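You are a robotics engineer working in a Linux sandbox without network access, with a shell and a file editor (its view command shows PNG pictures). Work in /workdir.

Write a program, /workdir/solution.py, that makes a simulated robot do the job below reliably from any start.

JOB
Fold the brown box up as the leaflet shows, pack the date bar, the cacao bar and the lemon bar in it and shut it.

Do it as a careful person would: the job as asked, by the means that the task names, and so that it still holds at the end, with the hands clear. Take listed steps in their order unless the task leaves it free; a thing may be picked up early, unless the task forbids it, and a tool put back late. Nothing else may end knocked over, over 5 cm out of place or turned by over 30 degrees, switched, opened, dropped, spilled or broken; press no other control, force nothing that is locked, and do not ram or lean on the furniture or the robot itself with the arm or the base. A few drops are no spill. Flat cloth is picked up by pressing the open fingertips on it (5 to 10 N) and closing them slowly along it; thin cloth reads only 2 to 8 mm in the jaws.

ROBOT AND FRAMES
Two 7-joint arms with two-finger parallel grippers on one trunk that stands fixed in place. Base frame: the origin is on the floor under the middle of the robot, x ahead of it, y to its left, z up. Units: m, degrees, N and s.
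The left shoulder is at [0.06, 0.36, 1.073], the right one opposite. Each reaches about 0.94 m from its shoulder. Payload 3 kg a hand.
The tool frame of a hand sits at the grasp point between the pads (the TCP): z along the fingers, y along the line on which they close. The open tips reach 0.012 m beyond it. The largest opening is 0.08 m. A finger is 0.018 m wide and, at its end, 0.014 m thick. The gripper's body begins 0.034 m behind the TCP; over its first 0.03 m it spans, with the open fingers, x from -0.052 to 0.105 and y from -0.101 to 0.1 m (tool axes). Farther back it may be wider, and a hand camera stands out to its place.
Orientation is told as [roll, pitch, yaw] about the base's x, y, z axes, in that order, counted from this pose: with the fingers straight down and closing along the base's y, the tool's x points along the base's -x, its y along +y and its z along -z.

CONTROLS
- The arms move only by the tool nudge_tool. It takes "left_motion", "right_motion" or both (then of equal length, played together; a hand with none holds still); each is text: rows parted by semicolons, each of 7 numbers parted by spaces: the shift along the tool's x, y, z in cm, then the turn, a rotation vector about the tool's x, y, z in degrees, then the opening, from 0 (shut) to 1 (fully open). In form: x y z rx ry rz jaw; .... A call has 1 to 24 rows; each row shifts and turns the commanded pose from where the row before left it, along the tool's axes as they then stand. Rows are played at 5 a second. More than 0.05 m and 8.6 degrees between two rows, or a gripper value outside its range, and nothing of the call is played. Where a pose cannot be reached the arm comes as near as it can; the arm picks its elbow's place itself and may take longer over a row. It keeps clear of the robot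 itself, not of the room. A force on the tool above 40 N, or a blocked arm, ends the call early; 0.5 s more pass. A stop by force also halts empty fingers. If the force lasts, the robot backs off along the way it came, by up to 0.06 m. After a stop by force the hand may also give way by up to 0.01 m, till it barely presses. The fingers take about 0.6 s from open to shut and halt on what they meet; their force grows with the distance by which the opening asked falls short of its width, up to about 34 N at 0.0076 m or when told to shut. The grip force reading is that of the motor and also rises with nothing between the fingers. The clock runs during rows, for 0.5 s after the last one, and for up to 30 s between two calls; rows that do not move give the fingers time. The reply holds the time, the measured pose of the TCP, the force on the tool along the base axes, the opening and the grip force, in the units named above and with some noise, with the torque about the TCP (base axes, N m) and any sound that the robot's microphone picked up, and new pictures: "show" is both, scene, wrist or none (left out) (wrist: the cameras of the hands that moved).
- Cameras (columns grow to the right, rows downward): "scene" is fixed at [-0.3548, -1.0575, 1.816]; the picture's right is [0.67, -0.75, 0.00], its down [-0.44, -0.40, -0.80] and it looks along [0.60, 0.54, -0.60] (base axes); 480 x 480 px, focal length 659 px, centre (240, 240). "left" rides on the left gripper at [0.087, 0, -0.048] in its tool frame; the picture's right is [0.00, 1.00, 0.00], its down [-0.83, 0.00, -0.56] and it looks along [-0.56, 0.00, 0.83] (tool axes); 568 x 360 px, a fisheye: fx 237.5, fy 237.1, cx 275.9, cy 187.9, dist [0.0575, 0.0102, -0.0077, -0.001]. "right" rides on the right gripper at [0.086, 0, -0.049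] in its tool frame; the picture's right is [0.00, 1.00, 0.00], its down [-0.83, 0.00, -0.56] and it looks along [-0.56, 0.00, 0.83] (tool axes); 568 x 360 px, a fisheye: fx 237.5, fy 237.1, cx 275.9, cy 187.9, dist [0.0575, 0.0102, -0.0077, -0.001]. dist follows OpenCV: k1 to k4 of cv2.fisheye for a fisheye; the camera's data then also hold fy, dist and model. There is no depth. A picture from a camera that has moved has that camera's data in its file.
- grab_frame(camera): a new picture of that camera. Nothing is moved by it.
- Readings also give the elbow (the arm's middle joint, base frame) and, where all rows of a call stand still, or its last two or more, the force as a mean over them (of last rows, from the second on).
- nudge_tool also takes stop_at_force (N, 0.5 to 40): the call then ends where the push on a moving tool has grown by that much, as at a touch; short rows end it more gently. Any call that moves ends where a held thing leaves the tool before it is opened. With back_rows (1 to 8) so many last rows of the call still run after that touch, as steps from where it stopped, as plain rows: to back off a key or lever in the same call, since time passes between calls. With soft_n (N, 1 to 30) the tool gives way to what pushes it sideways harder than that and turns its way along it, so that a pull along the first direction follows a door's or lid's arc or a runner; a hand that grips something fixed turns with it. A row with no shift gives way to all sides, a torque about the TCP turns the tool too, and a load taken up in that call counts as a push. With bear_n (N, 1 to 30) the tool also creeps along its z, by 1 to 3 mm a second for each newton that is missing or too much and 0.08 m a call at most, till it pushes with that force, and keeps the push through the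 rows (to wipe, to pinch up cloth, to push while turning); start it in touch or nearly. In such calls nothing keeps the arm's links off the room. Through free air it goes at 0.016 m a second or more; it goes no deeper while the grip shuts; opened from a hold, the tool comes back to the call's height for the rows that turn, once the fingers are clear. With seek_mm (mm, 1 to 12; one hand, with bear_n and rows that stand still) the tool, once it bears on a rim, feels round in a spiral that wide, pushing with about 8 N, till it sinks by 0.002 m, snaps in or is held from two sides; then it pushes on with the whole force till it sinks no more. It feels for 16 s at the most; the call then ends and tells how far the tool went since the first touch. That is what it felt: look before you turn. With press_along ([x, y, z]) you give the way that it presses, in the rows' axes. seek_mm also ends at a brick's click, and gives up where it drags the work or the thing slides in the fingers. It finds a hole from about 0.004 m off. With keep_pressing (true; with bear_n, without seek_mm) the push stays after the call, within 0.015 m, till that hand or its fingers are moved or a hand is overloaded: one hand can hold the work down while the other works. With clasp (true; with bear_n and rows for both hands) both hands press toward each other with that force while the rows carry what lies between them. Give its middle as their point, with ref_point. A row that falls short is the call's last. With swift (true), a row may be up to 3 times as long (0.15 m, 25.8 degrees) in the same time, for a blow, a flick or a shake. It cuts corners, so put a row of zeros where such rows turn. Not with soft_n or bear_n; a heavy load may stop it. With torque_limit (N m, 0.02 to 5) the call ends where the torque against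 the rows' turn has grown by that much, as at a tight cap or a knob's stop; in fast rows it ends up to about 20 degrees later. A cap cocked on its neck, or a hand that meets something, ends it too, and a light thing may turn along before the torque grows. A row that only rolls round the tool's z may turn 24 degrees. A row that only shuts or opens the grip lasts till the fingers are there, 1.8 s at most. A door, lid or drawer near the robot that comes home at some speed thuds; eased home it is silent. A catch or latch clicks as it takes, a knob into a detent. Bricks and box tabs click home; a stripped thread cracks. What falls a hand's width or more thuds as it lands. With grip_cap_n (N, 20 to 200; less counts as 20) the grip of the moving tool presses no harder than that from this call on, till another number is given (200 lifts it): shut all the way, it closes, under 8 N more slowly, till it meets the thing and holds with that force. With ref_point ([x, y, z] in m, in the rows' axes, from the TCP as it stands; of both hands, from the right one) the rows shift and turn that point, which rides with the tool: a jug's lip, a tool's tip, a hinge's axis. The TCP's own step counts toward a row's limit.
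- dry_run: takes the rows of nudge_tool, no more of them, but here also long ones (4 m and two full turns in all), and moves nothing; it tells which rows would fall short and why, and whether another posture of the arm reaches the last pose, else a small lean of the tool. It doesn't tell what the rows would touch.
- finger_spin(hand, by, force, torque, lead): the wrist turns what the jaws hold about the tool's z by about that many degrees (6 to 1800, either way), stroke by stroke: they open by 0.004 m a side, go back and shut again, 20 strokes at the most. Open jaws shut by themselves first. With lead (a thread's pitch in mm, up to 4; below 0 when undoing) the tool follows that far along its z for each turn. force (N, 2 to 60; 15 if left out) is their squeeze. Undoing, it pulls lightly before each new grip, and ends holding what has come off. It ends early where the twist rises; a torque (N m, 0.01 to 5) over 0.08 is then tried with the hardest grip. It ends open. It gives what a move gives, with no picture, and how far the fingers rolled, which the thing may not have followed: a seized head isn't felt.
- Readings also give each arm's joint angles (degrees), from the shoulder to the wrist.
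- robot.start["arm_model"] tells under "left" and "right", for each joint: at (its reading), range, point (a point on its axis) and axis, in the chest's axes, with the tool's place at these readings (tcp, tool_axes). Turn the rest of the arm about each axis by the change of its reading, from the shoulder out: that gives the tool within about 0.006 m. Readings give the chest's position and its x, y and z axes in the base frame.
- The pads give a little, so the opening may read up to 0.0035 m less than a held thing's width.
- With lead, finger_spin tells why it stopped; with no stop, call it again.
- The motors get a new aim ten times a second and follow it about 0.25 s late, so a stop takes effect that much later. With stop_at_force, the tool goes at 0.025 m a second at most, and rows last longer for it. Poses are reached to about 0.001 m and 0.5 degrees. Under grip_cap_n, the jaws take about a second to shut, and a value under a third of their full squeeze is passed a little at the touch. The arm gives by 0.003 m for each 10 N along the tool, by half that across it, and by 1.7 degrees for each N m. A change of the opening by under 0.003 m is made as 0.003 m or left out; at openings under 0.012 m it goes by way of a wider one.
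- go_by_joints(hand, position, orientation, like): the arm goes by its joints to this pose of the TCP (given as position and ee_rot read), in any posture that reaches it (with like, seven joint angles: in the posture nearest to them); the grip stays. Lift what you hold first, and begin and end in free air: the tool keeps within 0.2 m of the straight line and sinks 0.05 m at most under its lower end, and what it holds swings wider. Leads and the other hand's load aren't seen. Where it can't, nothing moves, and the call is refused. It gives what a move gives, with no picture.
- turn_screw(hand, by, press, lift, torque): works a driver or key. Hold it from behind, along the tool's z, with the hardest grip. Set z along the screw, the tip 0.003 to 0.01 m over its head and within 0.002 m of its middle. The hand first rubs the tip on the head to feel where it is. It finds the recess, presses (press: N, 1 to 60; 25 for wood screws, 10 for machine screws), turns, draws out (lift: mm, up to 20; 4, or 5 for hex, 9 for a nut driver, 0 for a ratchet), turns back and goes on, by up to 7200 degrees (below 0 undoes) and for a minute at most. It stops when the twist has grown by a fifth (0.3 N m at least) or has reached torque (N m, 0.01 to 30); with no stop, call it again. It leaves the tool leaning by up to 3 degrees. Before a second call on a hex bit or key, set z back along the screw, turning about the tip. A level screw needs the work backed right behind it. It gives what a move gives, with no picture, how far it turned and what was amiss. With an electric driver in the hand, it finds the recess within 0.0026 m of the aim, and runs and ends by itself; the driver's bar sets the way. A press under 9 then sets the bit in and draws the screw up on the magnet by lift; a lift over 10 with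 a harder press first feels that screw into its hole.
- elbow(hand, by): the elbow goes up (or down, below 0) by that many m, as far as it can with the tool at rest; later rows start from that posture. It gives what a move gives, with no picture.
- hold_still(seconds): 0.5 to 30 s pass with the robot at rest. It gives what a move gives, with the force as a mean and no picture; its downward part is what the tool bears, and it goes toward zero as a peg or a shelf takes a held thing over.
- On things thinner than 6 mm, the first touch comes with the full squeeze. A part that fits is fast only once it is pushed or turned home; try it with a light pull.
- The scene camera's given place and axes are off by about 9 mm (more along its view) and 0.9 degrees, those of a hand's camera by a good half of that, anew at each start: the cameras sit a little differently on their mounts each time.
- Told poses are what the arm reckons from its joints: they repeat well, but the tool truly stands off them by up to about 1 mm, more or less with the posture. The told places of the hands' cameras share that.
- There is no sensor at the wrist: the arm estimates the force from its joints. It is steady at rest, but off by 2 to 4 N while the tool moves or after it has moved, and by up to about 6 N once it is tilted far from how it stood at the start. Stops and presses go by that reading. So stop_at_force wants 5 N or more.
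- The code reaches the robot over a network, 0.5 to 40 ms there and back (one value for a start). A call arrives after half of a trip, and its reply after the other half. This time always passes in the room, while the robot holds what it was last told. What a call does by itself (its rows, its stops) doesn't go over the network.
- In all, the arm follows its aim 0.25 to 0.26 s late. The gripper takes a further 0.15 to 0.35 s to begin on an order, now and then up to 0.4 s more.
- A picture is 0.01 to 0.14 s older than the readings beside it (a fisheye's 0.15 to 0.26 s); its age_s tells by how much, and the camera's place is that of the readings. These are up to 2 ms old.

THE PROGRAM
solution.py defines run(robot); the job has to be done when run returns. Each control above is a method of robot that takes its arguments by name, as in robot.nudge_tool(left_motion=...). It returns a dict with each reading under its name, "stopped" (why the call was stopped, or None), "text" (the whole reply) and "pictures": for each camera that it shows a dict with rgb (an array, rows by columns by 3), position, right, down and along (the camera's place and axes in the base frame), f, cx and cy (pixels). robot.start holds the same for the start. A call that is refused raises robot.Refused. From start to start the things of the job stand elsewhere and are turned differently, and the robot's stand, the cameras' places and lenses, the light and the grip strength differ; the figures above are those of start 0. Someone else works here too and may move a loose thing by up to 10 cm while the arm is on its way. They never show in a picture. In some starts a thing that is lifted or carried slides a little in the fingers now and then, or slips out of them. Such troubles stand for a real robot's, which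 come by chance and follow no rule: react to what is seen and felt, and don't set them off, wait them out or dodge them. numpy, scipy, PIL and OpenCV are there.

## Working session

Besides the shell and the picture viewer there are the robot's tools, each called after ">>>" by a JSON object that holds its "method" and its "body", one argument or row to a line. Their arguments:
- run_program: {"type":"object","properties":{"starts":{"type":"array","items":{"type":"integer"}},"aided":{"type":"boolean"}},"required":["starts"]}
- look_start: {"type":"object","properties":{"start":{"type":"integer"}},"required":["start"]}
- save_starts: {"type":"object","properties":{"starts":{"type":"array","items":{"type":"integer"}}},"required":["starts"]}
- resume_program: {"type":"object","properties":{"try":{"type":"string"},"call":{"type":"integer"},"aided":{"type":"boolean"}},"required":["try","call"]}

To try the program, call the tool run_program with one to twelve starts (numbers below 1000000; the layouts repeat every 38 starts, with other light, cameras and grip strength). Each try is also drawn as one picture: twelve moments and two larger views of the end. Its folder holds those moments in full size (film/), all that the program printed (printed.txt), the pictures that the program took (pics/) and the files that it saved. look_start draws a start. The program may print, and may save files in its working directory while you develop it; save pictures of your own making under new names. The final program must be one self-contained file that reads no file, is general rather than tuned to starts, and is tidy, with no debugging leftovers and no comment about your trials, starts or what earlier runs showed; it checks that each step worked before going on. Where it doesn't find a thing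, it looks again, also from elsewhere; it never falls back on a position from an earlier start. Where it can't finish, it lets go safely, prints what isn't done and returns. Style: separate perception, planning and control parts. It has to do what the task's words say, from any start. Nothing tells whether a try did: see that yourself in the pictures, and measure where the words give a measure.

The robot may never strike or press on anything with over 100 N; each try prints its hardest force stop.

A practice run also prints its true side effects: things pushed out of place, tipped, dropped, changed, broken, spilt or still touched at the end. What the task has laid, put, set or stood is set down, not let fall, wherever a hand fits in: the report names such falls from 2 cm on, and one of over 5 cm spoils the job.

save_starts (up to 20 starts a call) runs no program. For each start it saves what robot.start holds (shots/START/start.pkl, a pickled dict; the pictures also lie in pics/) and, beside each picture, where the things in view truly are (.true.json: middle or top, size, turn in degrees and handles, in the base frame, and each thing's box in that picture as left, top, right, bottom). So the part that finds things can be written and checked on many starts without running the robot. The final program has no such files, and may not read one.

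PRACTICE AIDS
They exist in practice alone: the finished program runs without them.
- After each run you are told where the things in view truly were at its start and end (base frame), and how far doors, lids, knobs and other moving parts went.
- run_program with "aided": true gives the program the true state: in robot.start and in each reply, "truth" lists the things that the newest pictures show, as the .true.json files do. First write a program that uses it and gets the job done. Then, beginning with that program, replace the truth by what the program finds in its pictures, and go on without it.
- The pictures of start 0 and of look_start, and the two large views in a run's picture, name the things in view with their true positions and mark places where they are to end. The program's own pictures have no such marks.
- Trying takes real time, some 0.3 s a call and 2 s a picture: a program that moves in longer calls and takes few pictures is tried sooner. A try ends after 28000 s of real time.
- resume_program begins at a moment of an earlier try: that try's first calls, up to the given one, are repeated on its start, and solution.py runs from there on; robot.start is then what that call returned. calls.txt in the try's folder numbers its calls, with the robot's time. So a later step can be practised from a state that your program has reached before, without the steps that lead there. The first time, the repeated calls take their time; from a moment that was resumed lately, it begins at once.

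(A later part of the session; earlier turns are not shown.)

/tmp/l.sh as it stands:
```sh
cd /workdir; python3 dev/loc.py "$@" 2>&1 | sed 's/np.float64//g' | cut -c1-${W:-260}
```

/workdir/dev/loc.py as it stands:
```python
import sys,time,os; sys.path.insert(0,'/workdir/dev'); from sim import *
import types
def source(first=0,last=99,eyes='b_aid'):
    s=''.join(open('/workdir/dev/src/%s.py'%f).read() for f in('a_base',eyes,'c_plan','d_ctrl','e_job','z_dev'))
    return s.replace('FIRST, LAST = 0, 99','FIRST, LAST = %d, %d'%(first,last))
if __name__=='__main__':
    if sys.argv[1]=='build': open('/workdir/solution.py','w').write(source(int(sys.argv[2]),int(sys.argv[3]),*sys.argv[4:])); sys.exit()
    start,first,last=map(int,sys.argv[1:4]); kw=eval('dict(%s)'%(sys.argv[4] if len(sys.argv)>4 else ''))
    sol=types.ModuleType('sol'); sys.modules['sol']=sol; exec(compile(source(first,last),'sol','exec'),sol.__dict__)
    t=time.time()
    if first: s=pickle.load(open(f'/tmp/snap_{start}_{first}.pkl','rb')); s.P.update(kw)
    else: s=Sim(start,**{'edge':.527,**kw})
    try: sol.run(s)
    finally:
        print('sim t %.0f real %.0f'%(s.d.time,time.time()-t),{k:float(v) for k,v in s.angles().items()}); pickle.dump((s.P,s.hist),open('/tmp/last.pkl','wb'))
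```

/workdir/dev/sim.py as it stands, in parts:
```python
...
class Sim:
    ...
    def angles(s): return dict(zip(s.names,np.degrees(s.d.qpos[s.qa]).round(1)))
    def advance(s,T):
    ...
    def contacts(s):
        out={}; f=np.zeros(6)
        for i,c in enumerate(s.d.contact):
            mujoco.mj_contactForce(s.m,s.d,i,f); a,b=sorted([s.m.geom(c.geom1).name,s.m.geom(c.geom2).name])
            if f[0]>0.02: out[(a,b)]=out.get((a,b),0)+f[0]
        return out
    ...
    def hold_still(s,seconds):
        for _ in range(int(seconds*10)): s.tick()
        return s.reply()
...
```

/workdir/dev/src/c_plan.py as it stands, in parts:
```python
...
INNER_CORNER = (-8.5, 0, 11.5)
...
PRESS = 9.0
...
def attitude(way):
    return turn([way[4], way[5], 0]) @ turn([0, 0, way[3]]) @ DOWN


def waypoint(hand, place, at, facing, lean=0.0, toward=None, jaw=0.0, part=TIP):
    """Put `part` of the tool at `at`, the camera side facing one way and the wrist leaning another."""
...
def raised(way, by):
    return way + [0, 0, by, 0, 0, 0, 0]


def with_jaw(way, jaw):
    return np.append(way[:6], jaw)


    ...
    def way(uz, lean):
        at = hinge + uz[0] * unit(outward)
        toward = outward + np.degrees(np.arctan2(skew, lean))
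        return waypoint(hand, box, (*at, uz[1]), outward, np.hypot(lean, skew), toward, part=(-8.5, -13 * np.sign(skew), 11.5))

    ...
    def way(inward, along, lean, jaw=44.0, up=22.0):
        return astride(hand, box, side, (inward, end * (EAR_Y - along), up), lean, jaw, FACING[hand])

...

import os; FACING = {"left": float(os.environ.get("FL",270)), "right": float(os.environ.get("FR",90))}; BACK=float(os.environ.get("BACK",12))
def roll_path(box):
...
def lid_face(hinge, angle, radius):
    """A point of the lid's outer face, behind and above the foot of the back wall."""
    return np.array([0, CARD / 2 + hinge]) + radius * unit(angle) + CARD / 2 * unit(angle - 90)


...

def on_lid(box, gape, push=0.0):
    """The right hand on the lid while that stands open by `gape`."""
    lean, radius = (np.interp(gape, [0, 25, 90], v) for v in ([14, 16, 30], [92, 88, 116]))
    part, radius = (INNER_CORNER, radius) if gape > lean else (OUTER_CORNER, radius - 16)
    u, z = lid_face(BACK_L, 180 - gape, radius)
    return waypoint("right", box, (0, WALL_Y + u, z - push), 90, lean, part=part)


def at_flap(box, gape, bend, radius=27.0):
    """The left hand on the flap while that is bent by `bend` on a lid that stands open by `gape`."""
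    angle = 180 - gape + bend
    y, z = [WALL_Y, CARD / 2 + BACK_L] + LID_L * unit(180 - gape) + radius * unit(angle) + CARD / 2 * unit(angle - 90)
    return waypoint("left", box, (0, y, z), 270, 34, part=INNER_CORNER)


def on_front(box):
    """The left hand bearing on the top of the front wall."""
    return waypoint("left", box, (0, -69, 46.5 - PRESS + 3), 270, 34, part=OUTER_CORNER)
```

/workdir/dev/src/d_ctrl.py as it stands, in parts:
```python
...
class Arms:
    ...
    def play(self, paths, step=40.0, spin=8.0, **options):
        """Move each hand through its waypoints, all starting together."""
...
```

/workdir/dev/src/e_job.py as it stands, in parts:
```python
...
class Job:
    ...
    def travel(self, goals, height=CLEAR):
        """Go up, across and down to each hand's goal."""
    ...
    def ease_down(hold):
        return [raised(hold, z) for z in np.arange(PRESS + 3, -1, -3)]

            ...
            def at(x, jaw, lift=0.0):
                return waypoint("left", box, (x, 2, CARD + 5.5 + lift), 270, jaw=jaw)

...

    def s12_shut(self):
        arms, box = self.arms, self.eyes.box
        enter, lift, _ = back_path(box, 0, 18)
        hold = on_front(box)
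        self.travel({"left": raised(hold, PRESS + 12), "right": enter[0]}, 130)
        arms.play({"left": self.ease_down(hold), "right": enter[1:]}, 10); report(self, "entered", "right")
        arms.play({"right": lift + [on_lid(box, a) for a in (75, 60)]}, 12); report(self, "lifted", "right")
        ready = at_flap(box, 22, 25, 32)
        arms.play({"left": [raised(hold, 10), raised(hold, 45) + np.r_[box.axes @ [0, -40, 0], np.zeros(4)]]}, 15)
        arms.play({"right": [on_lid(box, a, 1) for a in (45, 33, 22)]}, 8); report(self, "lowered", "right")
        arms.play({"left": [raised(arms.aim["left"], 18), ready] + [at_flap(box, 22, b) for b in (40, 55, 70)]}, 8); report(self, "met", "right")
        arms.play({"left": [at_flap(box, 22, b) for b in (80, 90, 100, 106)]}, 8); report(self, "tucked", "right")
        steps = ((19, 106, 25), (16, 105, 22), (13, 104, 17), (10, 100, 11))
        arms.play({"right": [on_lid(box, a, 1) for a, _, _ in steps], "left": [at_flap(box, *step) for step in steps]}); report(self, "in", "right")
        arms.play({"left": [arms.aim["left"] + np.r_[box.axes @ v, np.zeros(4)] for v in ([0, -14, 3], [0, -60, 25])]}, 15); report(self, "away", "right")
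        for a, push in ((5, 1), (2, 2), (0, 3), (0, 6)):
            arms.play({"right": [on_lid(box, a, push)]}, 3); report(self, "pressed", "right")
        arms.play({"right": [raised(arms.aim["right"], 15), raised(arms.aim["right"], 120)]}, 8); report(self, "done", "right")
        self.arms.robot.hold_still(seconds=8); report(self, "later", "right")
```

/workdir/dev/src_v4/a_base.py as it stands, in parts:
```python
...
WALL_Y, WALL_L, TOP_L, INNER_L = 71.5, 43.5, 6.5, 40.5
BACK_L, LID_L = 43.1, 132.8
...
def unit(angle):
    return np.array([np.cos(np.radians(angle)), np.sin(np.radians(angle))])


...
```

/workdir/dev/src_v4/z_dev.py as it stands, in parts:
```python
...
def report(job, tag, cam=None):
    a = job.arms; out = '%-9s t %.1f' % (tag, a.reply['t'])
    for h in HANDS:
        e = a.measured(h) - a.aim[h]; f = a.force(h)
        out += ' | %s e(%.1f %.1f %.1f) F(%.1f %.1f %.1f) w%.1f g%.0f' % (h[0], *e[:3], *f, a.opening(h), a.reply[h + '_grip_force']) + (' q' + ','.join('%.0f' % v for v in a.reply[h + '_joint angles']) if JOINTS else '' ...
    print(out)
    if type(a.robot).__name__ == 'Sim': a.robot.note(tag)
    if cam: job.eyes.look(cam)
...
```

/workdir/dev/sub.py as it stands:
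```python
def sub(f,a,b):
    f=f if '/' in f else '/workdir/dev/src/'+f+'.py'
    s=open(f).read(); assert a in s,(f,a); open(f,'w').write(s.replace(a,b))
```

```bash
cd /workdir; python3 - <<'E'
import sys; sys.path.insert(0,'dev')
from sub import sub
sub('c_plan','''enter = [way((length + 14, 75)), way((length + 14, first[1])), way(first)]''','''enter = [way((length + 24, 60)), way((length + 24, 30)), way((length + 14, first[1])), way(first)]''')
sub('e_job','"FS", 112','"FS", 125')
E
W=230 bash /tmp/l.sh 1 8 12 v=1 > /tmp/o.txt;  sed -n '/s8_flap/,/s9_wings/p;/s10_back/,/s11_/p;/s12_shut/,$p' /tmp/o.txt | sed "s/rs=.*iw=90//; s/'right_front_ear|wall_top': ..., //;s/'left_front_ear|wall_top': ..., //; s/'base|[a-z]*': ...,//g"
```

```text
== s8_flap
entered   t 204.3 | l e(0.0 0.0 -0.0) F(-2.2 0.1 0.0) w-1.6 g19 | r e(0.4 0.1 8.8) F(-3.3 -0.8 17.2) w-1.6 g19
         {'lid|right_finger1': 15.3}
lifted    t 206.0 | l e(-2.5 1.2 -1.9) F(-4.1 2.1 -2.5) w-1.6 g19 | r e(2.1 0.2 8.8) F(-0.5 -0.4 16.3) w-1.6 g19
         {'lid|right_finger1': 14.5, 'left_finger-1|lid_flap': 4.3}
over      t 207.3 | l e(-3.4 0.6 -0.4) F(-7.1 2.6 1.6) w-1.5 g19 | r e(3.0 0.1 8.8) F(0.7 -0.6 15.8) w-1.6 g19
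         {'lid|right_finger1': 14.1, 'left_finger1|lid_flap': 5.8}
    SEE [(0.7117), (-0.2015), (0.7415)] 89.2 0.0  lf=116
    SEE [(0.7117), (-0.2015), (0.7415)] 89.2 0.0  lf=56
== s9_wings
== s10_back
   -- hand gap (32, 219.2, 'left_block', 'right_block') arm gap (40, 219.0, (6, 4), '11,56,34,105,-32,12,-30', '4,31,8,132,35,15,-111') touch {} maxF 18
gripped   t 236.9 | l e(0.0 0.0 0.0) F(-0.4 -0.4 1.1) w-1.6 g19 | r e(0.1 0.0 0.2) F(0.1 -0.3 1.4) w3.0 g32
         {'left_side|right_pad1_1': 17.7, 'left_side|right_pad1_2': 14.2, 'left_side|right_pad-1_1': 14.2, 'left_side|right_pad-1_2': 17.8}
carried   t 239.4 | l e(0.0 0.0 0.0) F(-0.2 -0.0 0.7) w-1.6 g19 | r e(0.5 -0.2 0.3) F(0.1 -0.9 0.9) w3.0 g32
         {'left_side|right_pad1_1': 17.4, 'left_side|right_pad1_2': 14.5, 'left_side|right_pad-1_1': 14.5, 'left_side|right_pad-1_2': 17.5}
    SEE [(0.6043), (-0.1449), (0.7415)] 163.1 0.0  rlw=90 llw=90 lf=55
entered   t 248.8 | l e(0.5 -0.5 9.2) F(-2.1 1.9 14.7) w-1.5 g19 | r e(-0.8 -1.5 0.2) F(-1.6 -3.1 0.8) w-1.6 g19
         {'base|left_finger-1': 13.3, 'lid_flap|right_body': 2.2}
lifted    t 253.5 | l e(0.7 -0.6 9.2) F(-2.1 2.0 14.5) w-1.5 g19 | r e(-0.9 -0.5 -0.8) F(-1.4 -1.4 -1.3) w-1.5 g19
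         {'base|left_finger-1': 13.2, 'lid|right_finger1': 0.5, 'lid|right_finger-1': 0.5}
over      t 256.0 | l e(0.8 -0.6 9.2) F(-1.7 2.2 14.4) w-1.5 g19 | r e(-0.5 -0.7 -1.0) F(-0.6 -1.8 -0.9) w-1.6 g19
         {'base|left_finger-1': 13.2, 'lid|right_pad-1_0': 1.0}
    SEE [(0.6044), (-0.1449), (0.7415)] 163.1 0.0  bw=86 l=6 rlw=89 llw=90 lf=57
    SEE [(0.6044), (-0.145), (0.7415)] 163.1 0.0  bw=27 rlw=89 llw=89 lf=58
== s11_pack
== s12_shut
   -- hand gap (9,) arm gap (211, 268.0, (6, 4), '36,47,9,84,-8,49,-58', '-9,-1,-6,139,0,41,-106') touch {} maxF 13
entered   t 313.7 | l e(0.5 -0.3 6.2) F(-1.5 1.2 10.2) w-1.5 g19 | r e(-0.3 -1.4 0.8) F(-1.0 -2.4 1.6) w-1.6 g19
         {   'left_finger-1|wall_top': 8.7, 'lid_flap|right_block': 2.7}
    SEE [(0.6015), (-0.1439), (0.7415)] 163.4 0.0  bw=26 rlw=88 llw=88 lf=76
lifted    t 320.1 | l e(0.8 -0.7 6.2) F(-0.7 0.4 9.6) w-1.5 g19 | r e(0.7 -0.8 0.9) F(0.5 -1.8 1.9) w-1.6 g19
         {   'back_wall|right_back_ear': 0.6, 'back_wall|left_back_ear': 0.6, 'left_finger-1|wall_top': 8.4, 'li
    SEE [(0.6015), (-0.1439), (0.7415)] 163.4 0.0  bw=90 l=29 rlw=88 llw=88 lf=57
lowered   t 324.1 | l e(0.1 0.1 -0.0) F(-0.0 -1.0 -0.4) w-1.6 g19 | r e(1.0 0.1 1.4) F(0.4 0.2 2.9) w-1.6 g19
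         {   'lid|right_finger1': 1.6}
    SEE [(0.6015), (-0.1439), (0.7415)] 163.4 0.0  bw=90 l=68 rlw=87 llw=88 lf=57
met       t 326.6 | l e(0.9 0.7 0.8) F(0.4 1.4 2.2) w-1.5 g19 | r e(0.3 -0.2 0.1) F(0.2 -0.4 1.4) w-1.6 g19
         {   'lid|right_finger1': 0.3, 'left_finger1|lid_flap': 1.6}
    SEE [(0.6011), (-0.1445), (0.7415)] 163.6 0.0  bw=86 l=74 rlw=87 llw=88 lf=58
tucked    t 327.9 | l e(1.4 1.9 -0.0) F(1.2 3.7 -0.6) w-1.6 g19 | r e(0.2 -1.0 0.6) F(-0.5 -1.6 2.1) w-1.5 g19
         {   'right_back_ear|right_lid_wing': 0.7, 'left_back_ear|left_lid_wing': 0.5, 'lid|right_finger1': 1.8,
    SEE [(0.5995), (-0.1509), (0.7415)] 163.5 0.0  bw=85 l=76 rlw=87 llw=88 lf=77
in        t 329.2 | l e(0.1 0.1 -0.0) F(0.1 -0.5 0.4) w-1.6 g19 | r e(0.8 -0.2 1.2) F(0.4 -0.7 3.0) w-1.6 g19
         {   'lid|right_finger1': 1.7}
    SEE [(0.5994), (-0.1512), (0.7415)] 163.5 0.0  bw=87 l=84 rlw=87 llw=88 lf=58
away      t 330.7 | l e(0.0 0.0 -0.1) F(-0.4 -1.1 -0.2) w-1.6 g19 | r e(0.8 -0.2 1.1) F(0.2 -0.3 2.9) w-1.6 g19
         {   'right_lid_wing|right_side': 0.5, 'lid|right_finger1': 1.6}
    SEE [(0.5994), (-0.1512), (0.7415)] 163.5 0.0  bw=87 l=84 rlw=87 llw=88 lf=58
pressed   t 331.8 | l e(0.1 0.1 -0.0) F(-0.4 -1.3 -0.3) w-1.6 g19 | r e(0.8 -0.2 3.1) F(-0.3 -1.3 5.8) w-1.5 g19
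         {   'right_lid_wing|right_side': 0.8, 'lid|right_back_ear': 3.6, 'left_back_ear|lid': 3.1, 'lid_flap|wall_top': 1.5, 'lid|right_finger1': 4.7}
    SEE [(0.5994), (-0.1512), (0.7415)] 163.5 0.0  bw=89 l=85 rlw=87 llw=88 lf=44
pressed   t 332.7 | l e(0.1 0.1 -0.0) F(-0.3 -1.4 -0.1) w-1.6 g19 | r e(0.9 0.1 5.5) F(-1.2 -0.8 8.9) w-1.5 g19
         {   'right_lid_wing|right_side': 0.7, 'lid|right_back_ear': 3.5, 'left_back_ear|lid': 3.1, 'lid_flap|wall_top': 3.5, 'lid|right_finger1': 8.4}
    SEE [(0.5994), (-0.1512), (0.7415)] 163.5 0.0  bw=90 l=86 rlw=87 llw=88 lf=32
pressed   t 333.6 | l e(0.1 0.1 -0.0) F(-0.3 -1.3 -0.3) w-1.6 g19 | r e(1.0 -0.0 7.8) F(-1.9 -1.0 13.7) w-1.5 g19
         {   'right_lid_wing|right_side': 0.7, 'back_wall|right_back_ear': 1.1, 'lid|right_back_ear': 3.7, 'left_lid_wing|left_side': 0.7, 'back_wall|left_back_ear': 1.1, 'left_
    SEE [(0.5994), (-0.1512), (0.7415)] 163.5 0.0  bw=90 l=87 rlw=88 llw=88 lf=23
pressed   t 334.3 | l e(0.1 0.1 -0.0) F(-0.7 -0.7 -0.4) w-1.6 g19 | r e(1.0 0.1 9.7) F(-2.8 -1.2 15.6) w-1.5 g19
         {   'right_lid_wing|right_side': 0.7, 'back_wall|right_back_ear': 0.9, 'lid|right_back_ear': 3.8, 'left_lid_wing|left_side': 0.7, 'back_wall|left_back_ear': 0.9, 'left_
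    SEE [(0.5994), (-0.1512), (0.7415)] 163.5 0.0  bw=90 l=87 rlw=88 llw=88 lf=14
done      t 338.0 | l e(0.1 0.1 -0.0) F(-0.2 -1.1 -0.2) w-1.6 g19 | r e(0.2 -0.2 -0.1) F(0.1 -0.2 -0.6) w-1.5 g19
         {   'lid_flap|right_finger1': 0.3}
    SEE [(0.5994), (-0.1512), (0.7415)] 163.5 0.0  bw=67 l=59 rlw=87 llw=87 lf=36
later     t 338.0 | l e(0.1 0.1 -0.0) F(-0.2 -1.1 -0.2) w-1.6 g19 | r e(0.2 -0.2 -0.1) F(0.1 -0.2 -0.6) w-1.5 g19
         {   'left_front_ear|wall_top': 1.6}
    SEE [(0.5995), (-0.1512), (0.7415)] 163.5 0.0  bw=67 l=59 rlw=87 llw=87 lf=36
   -- hand gap (10, 328.8, 'left_block', 'right_block') arm gap (60, 328.6, (5, 4), '14,49,21,92,29,35,-102', '19,28,2,123,29,20,-79') touch {('lid_flap', 'right_block'): ((2.7), 313.6)} maxF 15
sim t 346 real 35 {'right side': 89.1, 'left side': 89.1, 'right front ear': 89.8, 'left front ear': 89.8, 'right back ear': 88.8, 'left back ear': 88.8, 'front wall': 90.0, 'wall top': 89.9, 'inner wall': 90.0, 'back wall': 66.6,
```

```bash
cd /workdir; cat > dev/e5.py <<'E'
import sys; sys.path.insert(0,'/workdir/dev'); from sim import *
def test(mu,flap,wing=178,lid=92):
    s=Sim(1,mu_card=mu); m,d=s.m,s.d
    ang={'right side':(89.5,137),'left side':(89.5,137),'front wall':(90,92),'wall top':(90,98),'inner wall':(90,107),'back wall':(90,90.7),'lid':(91,lid),'lid flap':(91,flap),'right lid wing':(88.5,wing),'left lid wing':(88.5,wing)}
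    for i,n in enumerate(s.names):
        a,t=ang.get(n,(89.8,175)); d.qpos[s.qa[i]]=np.radians(a); s.tmax[i]=np.radians(t)
    for k,n in enumerate(('date','cacao','lemon')):
        a=m.jnt_qposadr[m.body(n).jntadr[0]]; R=d.body('base').xmat.reshape(3,3); d.qpos[a:a+3]=d.body('base').xpos+R@[(k-1)*.05,0,.0112]; d.qpos[a+3:a+7]=d.body('base').xquat
    s.latched=True; out=[]
    for T in(1,4,10):
        s.advance(T); A=s.angles(); out.append('bw%.1f l%.1f f%.1f'%(A['back wall'],A['lid'],A['lid flap']))
    print(mu,flap,wing,out,{k[0]+'|'+k[1]:round(float(v),1) for k,v in s.contacts().items() if 'lid' in k[0]+k[1]})
for mu in(.25,.4,.6):
    for flap,wing in((105,178),(120,178),(140,178),(178,178),(178,100),(105,100)): test(mu,flap,wing)
E
python3 dev/e5.py
```

```text
0.25 105 178 ['bw87.0 l91.0 f86.6', 'bw87.0 l91.0 f86.6', 'bw86.9 l90.9 f86.6'] {'lid|right_back_ear': 1.6, 'right_back_ear|right_lid_wing': 1.4, 'left_back_ear|lid': 1.6, 'left_back_ear|left_lid_wing': 1.4, 'inner_wall|lid_flap': 2.5}
0.25 120 178 ['bw86.8 l89.4 f87.8', 'bw86.8 l89.3 f87.8', 'bw86.8 l89.0 f88.0'] {'lid|right_back_ear': 1.4, 'right_back_ear|right_lid_wing': 1.4, 'left_back_ear|lid': 1.4, 'left_back_ear|left_lid_wing': 1.4, 'inner_wall|lid_flap': 2.3}
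0.25 140 178 ['bw14.3 l23.9 f67.5', 'bw14.4 l23.9 f67.4', 'bw14.6 l24.0 f67.1'] {}
0.25 178 178 ['bw16.9 l20.6 f88.1', 'bw17.0 l20.6 f87.9', 'bw17.1 l20.8 f87.6'] {}
0.25 178 100 ['bw89.7 l89.5 f90.2', 'bw89.5 l89.1 f90.0', 'bw89.2 l88.6 f89.8'] {'right_lid_wing|right_side': 2.1, 'lid|right_back_ear': 2.2, 'left_lid_wing|left_side': 2.1, 'left_back_ear|lid': 2.2, 'inner_wall|lid_flap': 0.3}
0.25 105 100 ['bw89.5 l90.8 f87.5', 'bw89.4 l90.8 f87.4', 'bw89.1 l91.0 f87.2'] {'right_lid_wing|right_side': 2.2, 'lid|right_back_ear': 2.5, 'left_lid_wing|left_side': 2.2, 'left_back_ear|lid': 2.5, 'inner_wall|lid_flap': 2.1}
0.4 105 178 ['bw89.7 l90.1 f88.2', 'bw89.5 l90.3 f88.0', 'bw89.1 l90.5 f87.7'] {'lid|right_back_ear': 1.7, 'left_back_ear|lid': 1.7, 'inner_wall|lid_flap': 1.8}
0.4 120 178 ['bw89.8 l89.6 f88.8', 'bw89.6 l89.6 f88.7', 'bw89.1 l89.7 f88.4'] {'lid|right_back_ear': 1.5, 'left_back_ear|lid': 1.5, 'inner_wall|lid_flap': 1.5}
0.4 140 178 ['bw89.5 l88.7 f89.5', 'bw88.1 l88.5 f89.1', 'bw86.7 l88.1 f88.7'] {'lid|right_back_ear': 1.5, 'right_back_ear|right_lid_wing': 1.1, 'left_back_ear|lid': 1.5, 'left_back_ear|left_lid_wing': 1.1, 'inner_wall|lid_flap': 1.4}
0.4 178 178 ['bw16.2 l21.6 f88.3', 'bw16.2 l21.6 f88.1', 'bw16.4 l21.8 f87.8'] {}
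0.4 178 100 ['bw89.9 l90.3 f90.2', 'bw89.8 l90.3 f90.0', 'bw89.7 l90.2 f89.7'] {'right_lid_wing|right_side': 2.2, 'lid|right_back_ear': 2.2, 'left_lid_wing|left_side': 2.2, 'left_back_ear|lid': 2.2}
0.4 105 100 ['bw89.8 l90.4 f88.0', 'bw89.7 l90.4 f87.9', 'bw89.5 l90.6 f87.6'] {'right_lid_wing|right_side': 2.2, 'lid|right_back_ear': 2.2, 'left_lid_wing|left_side': 2.2, 'left_back_ear|lid': 2.2, 'inner_wall|lid_flap': 2.0}
0.6 105 178 ['bw89.9 l89.6 f88.7', 'bw89.7 l89.8 f88.5', 'bw89.2 l90.1 f88.1'] {'lid|right_back_ear': 1.7, 'left_back_ear|lid': 1.7, 'inner_wall|lid_flap': 1.8}
0.6 120 178 ['bw89.8 l89.1 f89.3', 'bw89.7 l89.1 f89.1', 'bw89.3 l89.3 f88.9'] {'lid|right_back_ear': 1.6, 'left_back_ear|lid': 1.6, 'inner_wall|lid_flap': 1.4}
0.6 140 178 ['bw89.8 l88.2 f90.1', 'bw89.6 l88.2 f90.0', 'bw89.2 l88.2 f89.8'] {'lid|right_back_ear': 1.3, 'left_back_ear|lid': 1.3, 'inner_wall|lid_flap': 1.0}
0.6 178 178 ['bw15.4 l22.6 f88.4', 'bw15.5 l22.6 f88.3', 'bw15.6 l22.7 f88.0'] {}
0.6 178 100 ['bw89.9 l90.0 f90.2', 'bw89.9 l89.9 f90.0', 'bw89.8 l89.9 f89.7'] {'right_lid_wing|right_side': 2.2, 'lid|right_back_ear': 2.2, 'left_lid_wing|left_side': 2.0, 'left_back_ear|lid': 2.2}
0.6 105 100 ['bw89.9 l90.0 f88.4', 'bw89.8 l90.1 f88.3', 'bw89.5 l90.2 f88.0'] {'right_lid_wing|right_side': 2.2, 'lid|right_back_ear': 2.3, 'left_lid_wing|left_side': 2.2, 'left_back_ear|lid': 2.3, 'inner_wall|lid_flap': 2.0}
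```

```bash
cd /workdir; python3 - <<'E'
import re
p='dev/src/c_plan.py'; s=open(p).read()
i=s.index('def on_lid'); j=s.index('def at_flap')
s=s[:i]+'''def on_lid(box, at, lean, across):
    """The right hand, open along the box, with a point of its front finger at `at` (behind the back wall, up)."""
    facing, jaw = LF, 57.0
    ahead = -np.sign(attitude(waypoint("right", box, (0, 0, 0), facing))[:, 1] @ box.axes[:, 1])
    return waypoint("right", box, (0, WALL_Y + at[0], at[1]), facing, lean, 90, jaw, (0, ahead * (jaw / 2 + across), 12))


def lid_path(box, start):
    """Raise the back wall by the end of the lid, then bring the lid over till the rear finger backs the wall."""
    length, below = BACK_L + LID_L, 10 * unit(261)
    first = lid_face(0, start, length) + below
    enter = [on_lid(box, first + step, 30, 13) for step in ((22, 25), (22, 0), (8, 0))]
    lift = [on_lid(box, lid_face(0, a, length) + below, 30, 13) for a in np.linspace(start, 60, 4)]
    lift += [on_lid(box, lid_face(0, a, length - 16), 30, 13) for a in (70, 80, 90)]
    lift += [on_lid(box, lid_face(BACK_L, 180 - gape, radius), 32, 13) for gape, radius in ((75, 104), (60, 88))]
    lower = [on_lid(box, lid_face(BACK_L, 180 - gape, radius), 34, 13) for gape, radius in ((48, 72), (40, 65), (33, 63))]
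    return enter, lift, lower + [over_lid(box, a) for a in (27, 22)]


def over_lid(box, gape, push=1.5):
    """One finger on the nearly shut lid, the other behind the back wall."""
    lean, radius = (np.interp(gape, [0, 10, 22, 27], v) for v in ([15, 25, 34, 34], [53, 52, 51.5, 51]))
    return raised(on_lid(box, lid_face(BACK_L, 180 - gape, radius), lean, 0), -push)


'''+s[j:]
s=s.replace('import os; ','import os; LF=float(os.environ.get("LF",0)); ')
open(p,'w').write(s)
p='dev/src/e_job.py'; s=open(p).read()
i=s.index('    def s12_shut')
s=s[:i]+'''    def s12_shut(self):
        arms, box = self.arms, self.eyes.box
        enter, lift, lower = lid_path(box, 28)
        hold = on_front(box)
        self.travel({"left": raised(hold, PRESS + 12), "right": enter[0]}, 130)
        arms.play({"left": self.ease_down(hold), "right": enter[1:]}, 10); report(self, "entered", "right")
        arms.play({"right": lift}, 12); report(self, "lifted", "right")
        ready = at_flap(box, 22, 25, 32)
        arms.play({"left": [raised(hold, 10), shifted(hold, box, (0, -40, 45)), shifted(ready, box, (0, -20, 5))]}, 15)
        arms.play({"right": lower}, 6); report(self, "lowered", "right")
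        arms.play({"left": [ready] + [at_flap(box, 23, b) for b in (40, 55, 70)]}, 8); report(self, "met", "right")
        arms.play({"left": [at_flap(box, 23, b) for b in (80, 90, 100, 112)]}, 8); report(self, "tucked", "right")
        steps = ((19, 112, 25), (16, 112, 21), (13, 108, 15), (11, 96, 10))
        arms.play({"right": [over_lid(box, a) for a, _, _ in steps], "left": [at_flap(box, *step) for step in steps]}); report(self, "in", "right")
        arms.play({"left": [shifted(arms.aim["left"], box, v) for v in ((0, -14, 3), (0, -60, 25))]}, 15); report(self, "away", "right")
        for a, push in ((5, 3), (2, 4), (0, 5), (0, 8)):
            arms.play({"right": [over_lid(box, a, push)]}, 3); report(self, "pressed", "right")
        free = shifted(over_lid(box, 0), box, (0, 4, 8))
        arms.play({"right": [over_lid(box, 0), free, raised(free, 120)]}, 8); report(self, "done", "right")
        self.arms.robot.hold_still(seconds=8); report(self, "later", "right")


'''
open(p,'w').write(s)
import sys; sys.path.insert(0,'dev')
from sub import sub
sub('c_plan','''def with_jaw''','''def shifted(way, place, by):
    return way + np.r_[place.axes @ by, np.zeros(4)]


def with_jaw''')
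E
cat > /tmp/f.sh <<'E'
sed -E "s/rs=.*iw=90//; s/'(right|left)_front_ear\|wall_top': ...,? ?//g; s/'base\|[a-z]*': ...,? ?//g; s/  +\{/   {/"
E
W=400 bash /tmp/l.sh 1 12 12 v=1 | bash /tmp/f.sh | cut -c1-250
```

```text
== s12_shut
entered   t 314.7 | l e(0.4 -0.4 6.2) F(-2.6 1.8 10.2) w-1.5 g19 | r e(-0.2 -0.0 -0.1) F(-0.5 -1.1 0.0) w57.0 g0
   {'left_finger-1|wall_top': 8.7}
    SEE [(0.6015), (-0.1439), (0.7415)] 163.4 0.0  bw=26 rlw=88 llw=88 lf=56
lifted    t 320.7 | l e(0.8 -0.6 6.2) F(-1.9 1.0 9.3) w-1.5 g19 | r e(0.4 -0.6 1.1) F(1.0 -1.7 2.8) w57.0 g0
   {'back_wall|right_back_ear': 0.6, 'back_wall|left_back_ear': 0.6, 'left_finger-1|wall_top': 8.4, 'lid|right_finger1': 1.7}
    SEE [(0.6017), (-0.1434), (0.7415)] 163.3 0.0  bw=90 l=29 rlw=88 llw=88 lf=54
lowered   t 325.3 | l e(0.0 0.0 -0.1) F(-0.5 -0.5 -0.1) w-1.6 g19 | r e(0.8 -0.5 2.5) F(-0.4 -1.4 4.1) w57.1 g1
   {'back_wall|right_back_ear': 0.9, 'back_wall|left_back_ear': 0.4, 'back_wall|right_pad-1_1': 1.1, 'lid|right_pad1_1': 2.8}
    SEE [(0.6017), (-0.1434), (0.7415)] 163.3 0.0  bw=90 l=66 rlw=87 llw=88 lf=53
met       t 327.0 | l e(1.5 1.2 0.9) F(2.3 1.6 1.7) w-1.6 g19 | r e(0.5 -1.0 1.6) F(-0.6 -1.8 2.7) w57.1 g1
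   {'back_wall|right_pad-1_1': 1.7, 'lid|right_pad1_1': 1.2, 'left_finger-1|lid_flap': 2.3}
    SEE [(0.6017), (-0.1434), (0.7415)] 163.3 0.0  bw=89 l=68 rlw=87 llw=88 lf=68
tucked    t 328.3 | l e(1.9 2.7 0.1) F(2.3 5.2 0.5) w-1.6 g19 | r e(0.2 -2.0 1.5) F(-1.1 -3.6 3.0) w56.9 g1
   {'lid|right_pad1_1': 4.0, 'left_pad-1_0|lid_flap': 4.0, 'left_pad-1_1|lid_flap': 0.6}
    SEE [(0.6017), (-0.1434), (0.7415)] 163.3 0.0  bw=88 l=69 rlw=87 llw=88 lf=103
in        t 329.6 | l e(0.9 2.4 -1.6) F(-0.1 2.1 -1.7) w-1.6 g19 | r e(0.4 -1.5 4.9) F(-1.6 -3.8 8.9) w57.0 g0
   {'lid_flap|wall_top': 0.4, 'lid|right_pad1_1': 8.8, 'left_pad-1_0|lid_flap': 2.8, 'left_pad-1_1|lid_flap': 0.4}
    SEE [(0.6017), (-0.1434), (0.7415)] 163.3 0.0  bw=90 l=74 rlw=87 llw=88 lf=93
away      t 331.1 | l e(-0.1 -0.1 -0.2) F(-0.1 -1.6 -0.1) w-1.6 g19 | r e(0.7 -0.6 1.7) F(0.4 -1.4 3.3) w57.0 g0
   {'lid|right_back_ear': 2.3, 'left_back_ear|lid': 2.2, 'lid|right_pad1_1': 2.9}
    SEE [(0.6017), (-0.1433), (0.7415)] 163.3 0.0  bw=90 l=78 rlw=87 llw=88 lf=57
pressed   t 332.0 | l e(0.0 0.0 -0.1) F(-0.0 -1.7 0.1) w-1.6 g19 | r e(0.5 -0.9 3.4) F(-0.7 -2.4 6.1) w57.0 g0
   {'right_lid_wing|right_side': 0.8, 'back_wall|right_back_ear': 1.1, 'lid|right_back_ear': 3.8, 'back_wall|left_back_ear': 1.1, 'left_back_ear|lid': 3.4, 'lid_flap|wall_top': 0.8, 'lid|right_pad1_1': 5.7}
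    SEE [(0.6017), (-0.1433), (0.7415)] 163.3 0.0  bw=90 l=83 rlw=87 llw=88 lf=51
pressed   t 332.7 | l e(0.0 0.0 -0.1) F(0.1 -2.0 -0.3) w-1.6 g19 | r e(0.5 -1.2 5.8) F(-2.6 -3.2 9.9) w57.0 g0
   {'right_lid_wing|right_side': 0.8, 'back_wall|right_back_ear': 2.0, 'lid|right_back_ear': 3.9, 'back_wall|left_back_ear': 2.0, 'left_back_ear|lid': 3.4, 'lid_flap|wall_top': 2.2, 'lid|right_pad1_1': 9.8}
    SEE [(0.6017), (-0.1433), (0.7415)] 163.3 0.0  bw=90 l=85 rlw=88 llw=88 lf=41
pressed   t 333.4 | l e(0.0 0.0 -0.1) F(0.1 -1.6 -0.1) w-1.6 g19 | r e(0.4 -1.4 8.0) F(-2.5 -3.9 13.9) w57.0 g0
   {'right_lid_wing|right_side': 0.7, 'back_wall|right_back_ear': 2.6, 'lid|right_back_ear': 3.4, 'left_lid_wing|left_side': 0.6, 'back_wall|left_back_ear': 2.6, 'left_back_ear|lid': 3.3, 'lid_flap|wall_top': 3.2, 'lid|right_pad1_1': 13.3}
    SEE [(0.6017), (-0.1432), (0.7415)] 163.3 0.0  bw=90 l=86 rlw=88 llw=88 lf=35
pressed   t 334.1 | l e(0.0 0.0 -0.1) F(-0.3 -1.4 -0.3) w-1.6 g19 | r e(0.5 -1.3 10.4) F(-3.6 -4.4 17.4) w57.0 g0
   {'right_lid_wing|right_side': 0.6, 'back_wall|right_back_ear': 2.9, 'lid|right_back_ear': 3.5, 'left_lid_wing|left_side': 0.6, 'back_wall|left_back_ear': 2.9, 'left_back_ear|lid': 3.5, 'lid_flap|wall_top': 4.4, 'lid|right_pad1_1': 17.0}
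    SEE [(0.6017), (-0.1432), (0.7415)] 163.3 0.0  bw=90 l=86 rlw=88 llw=88 lf=28
done      t 338.2 | l e(0.0 0.0 -0.1) F(0.0 -1.4 -0.3) w-1.6 g19 | r e(-0.1 -0.1 -0.2) F(0.7 0.5 -1.3) w57.0 g0
   {}
    SEE [(0.6016), (-0.1431), (0.7415)] 163.3 0.0  bw=59 l=57 rlw=87 llw=87 lf=32
later     t 338.2 | l e(0.0 0.0 -0.1) F(0.0 -1.4 -0.3) w-1.6 g19 | r e(-0.1 -0.1 -0.2) F(0.7 0.5 -1.3) w57.0 g0
   {}
    SEE [(0.6016), (-0.1431), (0.7415)] 163.3 0.0  bw=59 l=57 rlw=87 llw=87 lf=33
   -- hand gap (41, 329.0, 'left_block', 'right_body') arm gap (113, 329.2, (5, 4), '14,49,21,93,29,36,-102', '9,28,8,127,61,19,-25') touch {} maxF 18
sim t 346 real 12 {'right side': 89.1, 'left side': 89.1, 'right front ear': 89.8, 'left front ear': 89.8, 'right back ear': 88.7, 'left back ear': 88.8, 'front wall': 89.9, 'wall top': 89.9, 'inner wall': 90.0, 'back wall': 59.0, 'lid': 56.6, 'right
```

```bash
cd /workdir; python3 - <<'E'
import sys; sys.path.insert(0,'dev')
from sub import sub
sub('c_plan','def at_flap(box, gape, bend, radius=27.0):','def at_flap(box, gape, bend, radius=20.0):')
sub('c_plan','return waypoint("left", box, (0, y, z), 270, 34, part=INNER_CORNER)','return waypoint("left", box, (0, y, z), 270, 22, part=INNER_CORNER)')
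sub('c_plan','def over_lid(box, gape, push=1.5):','def over_lid(box, gape, push=2.5):')
sub('e_job','ready = at_flap(box, 22, 25, 32)','ready = at_flap(box, 22, 20, 24)')
sub('e_job','[at_flap(box, 23, b) for b in (80, 90, 100, 112)]','[at_flap(box, 22, b) for b in (80, 92, 106, 120)]')
sub('e_job','steps = ((19, 112, 25), (16, 112, 21), (13, 108, 15), (11, 96, 10))','steps = ((19, 120, 20), (16, 120, 20), (13, 115, 19), (10, 100, 13))')
sub('e_job','[over_lid(box, a) for a, _, _ in steps]','[over_lid(box, a, 3.5) for a, _, _ in steps]')
E
W=400 bash /tmp/l.sh 1 12 12 v=1 | bash /tmp/f.sh | cut -c1-250 | tail -34
```

```text
   {'back_wall|right_back_ear': 0.8, 'back_wall|left_back_ear': 0.4, 'back_wall|right_pad-1_1': 1.7, 'lid|right_pad1_1': 2.9}
    SEE [(0.6017), (-0.1433), (0.7415)] 163.3 0.0  bw=90 l=66 rlw=87 llw=88 lf=53
met       t 327.2 | l e(1.3 1.5 0.9) F(2.0 3.3 2.2) w-1.6 g19 | r e(0.4 -1.4 1.6) F(0.4 -3.0 3.3) w57.1 g1
   {'back_wall|right_pad-1_1': 2.1, 'lid|right_pad1_1': 1.2, 'left_finger-1|lid_flap': 2.7}
    SEE [(0.6017), (-0.1433), (0.7415)] 163.3 0.0  bw=88 l=69 rlw=87 llw=88 lf=61
tucked    t 328.5 | l e(2.0 3.8 -0.0) F(2.3 6.8 1.0) w-1.5 g19 | r e(-0.3 -3.1 1.1) F(-0.4 -6.0 2.9) w57.0 g0
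   {'back_wall|right_pad-1_1': 0.9, 'lid|right_pad1_1': 4.9, 'left_pad1_1|lid_flap': 0.6, 'left_pad-1_0|lid_flap': 4.0, 'left_pad-1_1|lid_flap': 1.6}
    SEE [(0.6017), (-0.1433), (0.7415)] 163.3 0.0  bw=85 l=74 rlw=87 llw=88 lf=99
in        t 329.8 | l e(0.6 1.0 -0.6) F(0.5 0.0 -0.0) w-1.6 g19 | r e(0.3 -1.7 3.9) F(-1.6 -3.6 7.5) w57.0 g0
   {'front_wall|right_front_ear': 0.4, 'front_wall|left_front_ear': 0.4, 'inner_wall|lid_flap': 2.4, 'lid|right_pad1_1': 7.2, 'left_pad-1_0|lid_flap': 1.3}
    SEE [(0.6017), (-0.1432), (0.7415)] 163.3 0.0  bw=88 l=80 rlw=87 llw=88 lf=94
away      t 331.3 | l e(-0.1 -0.0 -0.1) F(-1.6 -1.4 -1.0) w-1.6 g19 | r e(0.4 -1.1 2.7) F(-0.6 -2.9 5.2) w57.0 g0
   {'right_lid_wing|right_side': 0.4, 'inner_wall|right_front_ear': 0.9, 'inner_wall|left_front_ear': 0.9, 'inner_wall|lid_flap': 2.5, 'lid|right_pad1_1': 4.8}
    SEE [(0.6018), (-0.1429), (0.7415)] 163.3 0.0  bw=88 l=82 rlw=87 llw=88 lf=93
pressed   t 332.0 | l e(0.0 -0.0 -0.0) F(-1.1 -1.4 -1.0) w-1.6 g19 | r e(0.4 -1.0 3.1) F(-1.4 -3.1 5.7) w57.0 g0
   {'right_lid_wing|right_side': 0.8, 'inner_wall|right_front_ear': 1.1, 'lid|right_back_ear': 4.0, 'inner_wall|left_front_ear': 1.1, 'left_back_ear|lid': 3.6, 'inner_wall|lid_flap': 3.0, 'lid|right_pad1_1': 5.3}
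    SEE [(0.6019), (-0.1423), (0.7415)] 163.3 0.0  bw=88 l=86 rlw=87 llw=88 lf=90
pressed   t 332.7 | l e(0.0 -0.0 -0.0) F(-1.2 -1.4 -0.8) w-1.6 g19 | r e(0.5 -0.9 3.1) F(-0.5 -2.0 6.8) w57.0 g0
   {'right_lid_wing|right_side': 0.9, 'inner_wall|right_front_ear': 0.8, 'lid|right_back_ear': 3.6, 'left_lid_wing|left_side': 0.9, 'inner_wall|left_front_ear': 0.8, 'left_back_ear|lid': 3.5, 'inner_wall|lid_flap': 2.1, 'lid|right_pad1_1': 5.3}
    SEE [(0.6019), (-0.1422), (0.7415)] 163.3 0.0  bw=88 l=90 rlw=88 llw=88 lf=88
pressed   t 333.4 | l e(0.0 -0.0 -0.0) F(-1.6 -0.8 -1.0) w-1.6 g19 | r e(0.4 -1.0 3.8) F(-1.0 -2.2 6.6) w57.0 g0
   {'right_lid_wing|right_side': 0.8, 'inner_wall|right_front_ear': 0.5, 'lid|right_back_ear': 7.7, 'left_lid_wing|left_side': 0.8, 'inner_wall|left_front_ear': 0.5, 'left_back_ear|lid': 7.6, 'inner_wall|lid_flap': 1.3, 'lid|right_pad1_1': 6.1}
    SEE [(0.602), (-0.1422), (0.7415)] 163.3 0.0  bw=88 l=92 rlw=88 llw=88 lf=85
pressed   t 334.1 | l e(0.0 -0.0 -0.0) F(-1.1 -1.7 -0.8) w-1.6 g19 | r e(0.5 -0.8 5.6) F(-1.8 -2.3 10.5) w57.0 g0
   {'right_lid_wing|right_side': 0.7, 'inner_wall|right_front_ear': 0.9, 'lid|right_back_ear': 25.2, 'left_lid_wing|left_side': 0.7, 'inner_wall|left_front_ear': 0.9, 'left_back_ear|lid': 25.2, 'inner_wall|lid_flap': 2.1, 'lid|right_pad1_1': 9.0}
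    SEE [(0.602), (-0.1422), (0.7415)] 163.3 0.0  bw=88 l=94 rlw=88 llw=88 lf=84
done      t 338.2 | l e(0.0 -0.0 -0.0) F(-1.2 -1.7 -0.6) w-1.6 g19 | r e(-0.0 0.0 -0.3) F(-0.6 0.2 -1.1) w57.0 g0
   {'right_lid_wing|right_side': 0.4, 'inner_wall|right_front_ear': 0.7, 'lid|right_back_ear': 8.5, 'left_lid_wing|left_side': 0.4, 'inner_wall|left_front_ear': 0.7, 'left_back_ear|lid': 8.4, 'inner_wall|lid_flap': 2.0}
    SEE [(0.602), (-0.1422), (0.7415)] 163.3 0.0  bw=88 l=93 rlw=88 llw=88 lf=85
later     t 338.2 | l e(0.0 -0.0 -0.0) F(-1.2 -1.7 -0.6) w-1.6 g19 | r e(-0.0 0.0 -0.3) F(-0.6 0.2 -1.1) w57.0 g0
   {'right_lid_wing|right_side': 0.5, 'inner_wall|right_front_ear': 0.7, 'lid|right_back_ear': 8.1, 'left_lid_wing|left_side': 0.5, 'inner_wall|left_front_ear': 0.7, 'left_back_ear|lid': 8.1, 'inner_wall|lid_flap': 1.8}
    SEE [(0.602), (-0.1422), (0.7415)] 163.3 0.0  bw=88 l=93 rlw=88 llw=88 lf=85
   -- hand gap (26, 329.2, 'left_block', 'right_body') arm gap (85, 329.4, (5, 4), '23,47,13,92,19,36,-89', '10,28,7,127,60,19,-24') touch {} maxF 10
sim t 346 real 13 {'right side': 90.0, 'left side': 90.0, 'right front ear': 89.8, 'left front ear': 89.8, 'right back ear': 89.6, 'left back ear': 89.6, 'front wall': 89.7, 'wall top': 90.2, 'inner wall': 90.2, 'back wall': 87.8, 'lid': 93.0, 'right
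```

```bash
cd /workdir; awk '$2>185 && $2<200' runs/027_start1/calls.txt; python3 dev/loc.py build 8 12
```

```text
123 185.6 s nudge_tool
124 188.3 s nudge_tool
125 190.9 s nudge_tool
126 190.9 s grab_frame
127 196.2 s nudge_tool
128 197.3 s nudge_tool
129 199.7 s nudge_tool
```

>>> {"method": "resume_program", "body": {
  "try": "027_start1",
  "call": 126,
  "aided": true
}}

```text
start 1: the program ran to its end; ended at 356 s after 96 calls; force stops 0; side effects: none; picture: runs/029_start1/film.png
truly, at the start (base frame, m): brown box middle [0.642, -0.163, 0.741], turned 176.0 degrees; date bar middle [0.613, 0.154, 0.749], turned 143.0 degrees; brown box inside top [0.642, -0.164, 0.743], turned 176.0 degrees; cacao bar middle [0.695, 0.129, 0.749], turned 174.0 degrees; lemon bar middle [0.808, 0.141, 0.749], turned -93.0 degrees; brown box right side middle [0.539, -0.156, 0.741], turned to 0.0 degrees (shut 90.0, open 0.0); pothos cutting middle [0.669, 0.285, 0.824], turned -20.0 degrees; brown box right front ear middle [0.546, -0.061, 0.741], turned to -0.0 degrees (shut 90.0, open 0.0); brown box right back ear middle [0.533, -0.248, 0.741], turned to 0.0 degrees (shut 90.0, open 0.0); pothos cutting middle [0.723, 0.285, 0.824], turned 20.0 degrees; brown box front wall middle [0.648, -0.07, 0.741], turned to -0.0 degrees (shut 90.0, open 0.0); brown box back wall middle [0.636, -0.256, 0.741], turned to -0.0 degrees (shut 90.0, open 0.0); brown box wall top middle [0.65, -0.045, 0.741], turned to -0.0 degrees (shut 90.0, open 0.0); glass tube middle [0.669, 0.375, 0.813], turned -90.0 degrees; brown box inner wall middle [0.652, -0.02, 0.741], turned to 0.0 degrees (shut 90.0, open 0.0); brown box right lid wing middle [0.537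, -0.34, 0.741], turned to 0.0 degrees (shut 90.0, open 0.0)
truly, at the end (base frame, m): brown box middle [0.608, -0.145, 0.741], turned 164.0 degrees; date bar middle [0.557, -0.134, 0.752], turned 165.0 degrees; brown box inside top [0.607, -0.146, 0.743], turned 164.0 degrees; cacao bar middle [0.658, -0.164, 0.752], turned 164.0 degrees; lemon bar middle [0.608, -0.146, 0.752], turned 165.0 degrees; brown box wall top middle [0.627, -0.079, 0.785], turned to 86.8 degrees (shut 90.0, open 0.0); brown box front wall middle [0.628, -0.076, 0.763], turned to 89.3 degrees (shut 90.0, open 0.0); brown box inner wall middle [0.626, -0.082, 0.764], turned to 92.2 degrees (shut 90.0, open 0.0); brown box lid flap middle [0.624, -0.087, 0.761], turned to 84.2 degrees (shut 90.0, open 0.0); brown box right front ear middle [0.574, -0.064, 0.763], turned to 89.5 degrees (shut 90.0, open 0.0); brown box lid middle [0.606, -0.151, 0.781], turned to 95.3 degrees (shut 90.0, open 0.0); brown box back wall middle [0.588, -0.214, 0.763], turned to 87.3 degrees (shut 90.0, open 0.0); brown box left back ear middle [0.644, -0.226, 0.763], turned to 89.4 degrees (shut 90.0, open 0.0); brown box right back ear middle [0.534, -0.195, 0.763], turned to 89.6 degrees (shut 90.0, open 0.0); brown box left side middle [0.686, -0.167, 0.763], turned to 89.7 degrees (shut 90.0, open 0.0); brown box right side middle [0.529, -0.122, 0.763], turned to 89.6 degrees (shut 90.0, open 0.0)
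truly, parts that move: brown box right side turns from 90 (shut) to 0 (open) degrees: 0 at the start, 0 to 91.3 on the way, 89.6 at the end; brown box right front ear turns from 90 (shut) to 0 (open) degrees: -0 at the start, -0 to 117.7 on the way, 89.5 at the end; brown box right back ear turns from 90 (shut) to 0 (open) degrees: 0 at the start, 0 to 92.9 on the way, 89.6 at the end; brown box front wall turns from 90 (shut) to 0 (open) degrees: -0 at the start, -0 to 92.7 on the way, 89.3 at the end; brown box back wall turns from 90 (shut) to 0 (open) degrees: -0 at the start, -0.4 to 90.7 on the way, 87.3 at the end; brown box wall top turns from 90 (shut) to 0 (open) degrees: -0 at the start, -0 to 98.2 on the way, 86.8 at the end; brown box inner wall turns from 90 (shut) to 0 (open) degrees: 0 at the start, 0 to 107.3 on the way, 92.2 at the end; brown box right lid wing turns from 90 (shut) to 0 (open) degrees: 0 at the start, 0 to 172 on the way, 88.1 at the end
0.607, -0.147, 0.741] 164.0 0 wt=87 l=29 iw=92 fw=89 lfe=90 rfe=90 bw=91 llw=89 rlw=88 lf=62 lbe=92
lowered   t 333.7 | l e(0.2 -0.5 -0.5) F(0.3 1.0 -0.1) w0.0 g34 | r e(-0.1 -0.3 0.8) F(-0.5 -3.0 2.3) w57.4 g0
    SEE [0.608, -0.146, 0.741] 164.0 0 bw=91 l=68 lf=62 lbe=92 rbe=92 wt=87 fw=89 iw=92 llw=89 rlw=88 ls=90
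met       t 335.4 | l e(0.6 0.0 0.3) F(2.1 4.2 1.2) w0.0 g34 | r e(-0.0 -0.4 1.0) F(-0.4 -3.0 2.5) w57.4 g0
    SEE [0.608, -0.146, 0.741] 164.0 0 lf=70 bw=91 wt=87 l=68 fw=89 lbe=92 iw=92 rbe=92 rfe=90 lfe=90 llw=89
tucked    t 336.8 | l e(0.6 1.8 -0.4) F(2.6 7.0 1.7) w0.0 g34 | r e(-0.1 -1.8 0.5) F(-1.6 -7.0 0.3) w57.8 g2
    SEE [0.608, -0.146, 0.741] 164.0 0 lf=112 wt=87 bw=85 l=75 iw=92 fw=89 lbe=92 rbe=92 rfe=90 lfe=90 llw=89
in        t 338.1 | l e(0.3 0.6 -1.1) F(1.1 2.3 -1.1) w0.0 g34 | r e(0.1 -0.8 0.9) F(-2.0 -3.9 4.7) w57.4 g0
    SEE [0.608, -0.146, 0.741] 164.0 0 wt=87 lf=90 bw=86 fw=89 iw=92 l=86 lbe=89 rbe=89 rfe=90 lfe=90 llw=88
away      t 339.7 | l e(0.5 -0.6 -0.0) F(-0.1 -0.1 -0.8) w0.0 g34 | r e(-0.2 0.4 0.8) F(-1.4 -1.8 5.1) w57.6 g0
    SEE [0.608, -0.145, 0.741] 164.0 0 bw=87 l=86 lbe=89 rbe=89 wt=87 lf=91 fw=89 iw=92 llw=88 rlw=88 ls=90
pressed   t 340.4 | l e(0.5 -1.0 -0.3) F(-0.1 0.1 -1.1) w0.0 g34 | r e(-0.5 -0.0 0.4) F(-1.1 -1.7 2.9) w57.4 g0
    SEE [0.608, -0.145, 0.741] 164.0 0 bw=87 l=90 lbe=89 rbe=89 wt=87 fw=89 lf=88 iw=92 rlw=88 llw=88 ls=90
pressed   t 341.3 | l e(0.4 -0.8 -0.5) F(0.6 2.0 -1.0) w0.0 g34 | r e(-0.2 0.5 1.4) F(-2.0 -0.9 2.9) w57.6 g0
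    SEE [0.608, -0.145, 0.741] 164.0 0 bw=87 l=94 rbe=89 lbe=89 wt=87 fw=89 iw=92 lf=86 rlw=88 llw=88 rs=89
pressed   t 342.1 | l e(0.4 -0.8 -0.4) F(0.6 2.1 -1.0) w0.0 g34 | r e(-0.4 0.4 2.3) F(-2.3 -0.9 4.2) w57.6 g0
    SEE [0.608, -0.145, 0.741] 164.0 0 bw=88 l=95 rbe=90 lbe=89 wt=87 fw=89 iw=92 rlw=88 llw=88 lf=85 rs=90
pressed   t 342.8 | l e(0.2 -0.6 -0.3) F(0.6 2.2 -0.8) w0.0 g34 | r e(-0.2 0.7 4.4) F(-4.3 -1.4 11.1) w57.6 g1
    SEE [0.608, -0.145, 0.741] 164.0 0 bw=88 l=95 rbe=90 lbe=89 wt=87 fw=89 iw=92 rlw=88 llw=88 lf=85 rs=90
done      t 347.0 | l e(0.5 -0.6 -0.5) F(0.3 1.4 1.1) w0.0 g34 | r e(0.2 0.8 -0.3) F(0.0 -2.2 0.5) w57.4 g0
    SEE [0.608, -0.145, 0.741] 164.0 0 wt=87 fw=89 iw=92 lf=84 lfe=90 rfe=90 l=95 bw=87 lbe=89 rbe=90 ls=90
later     t 347.0 | l e(0.5 -0.6 -0.5) F(0.3 1.4 1.1) w0.0 g34 | r e(0.2 0.8 -0.3) F(0.0 -2.2 0.5) w57.4 g0
    SEE [0.608, -0.145, 0.741] 164.0 0 wt=87 fw=89 iw=92 lf=84 lfe=90 rfe=90 l=95 bw=87 lbe=89 rbe=90 ls=90
```

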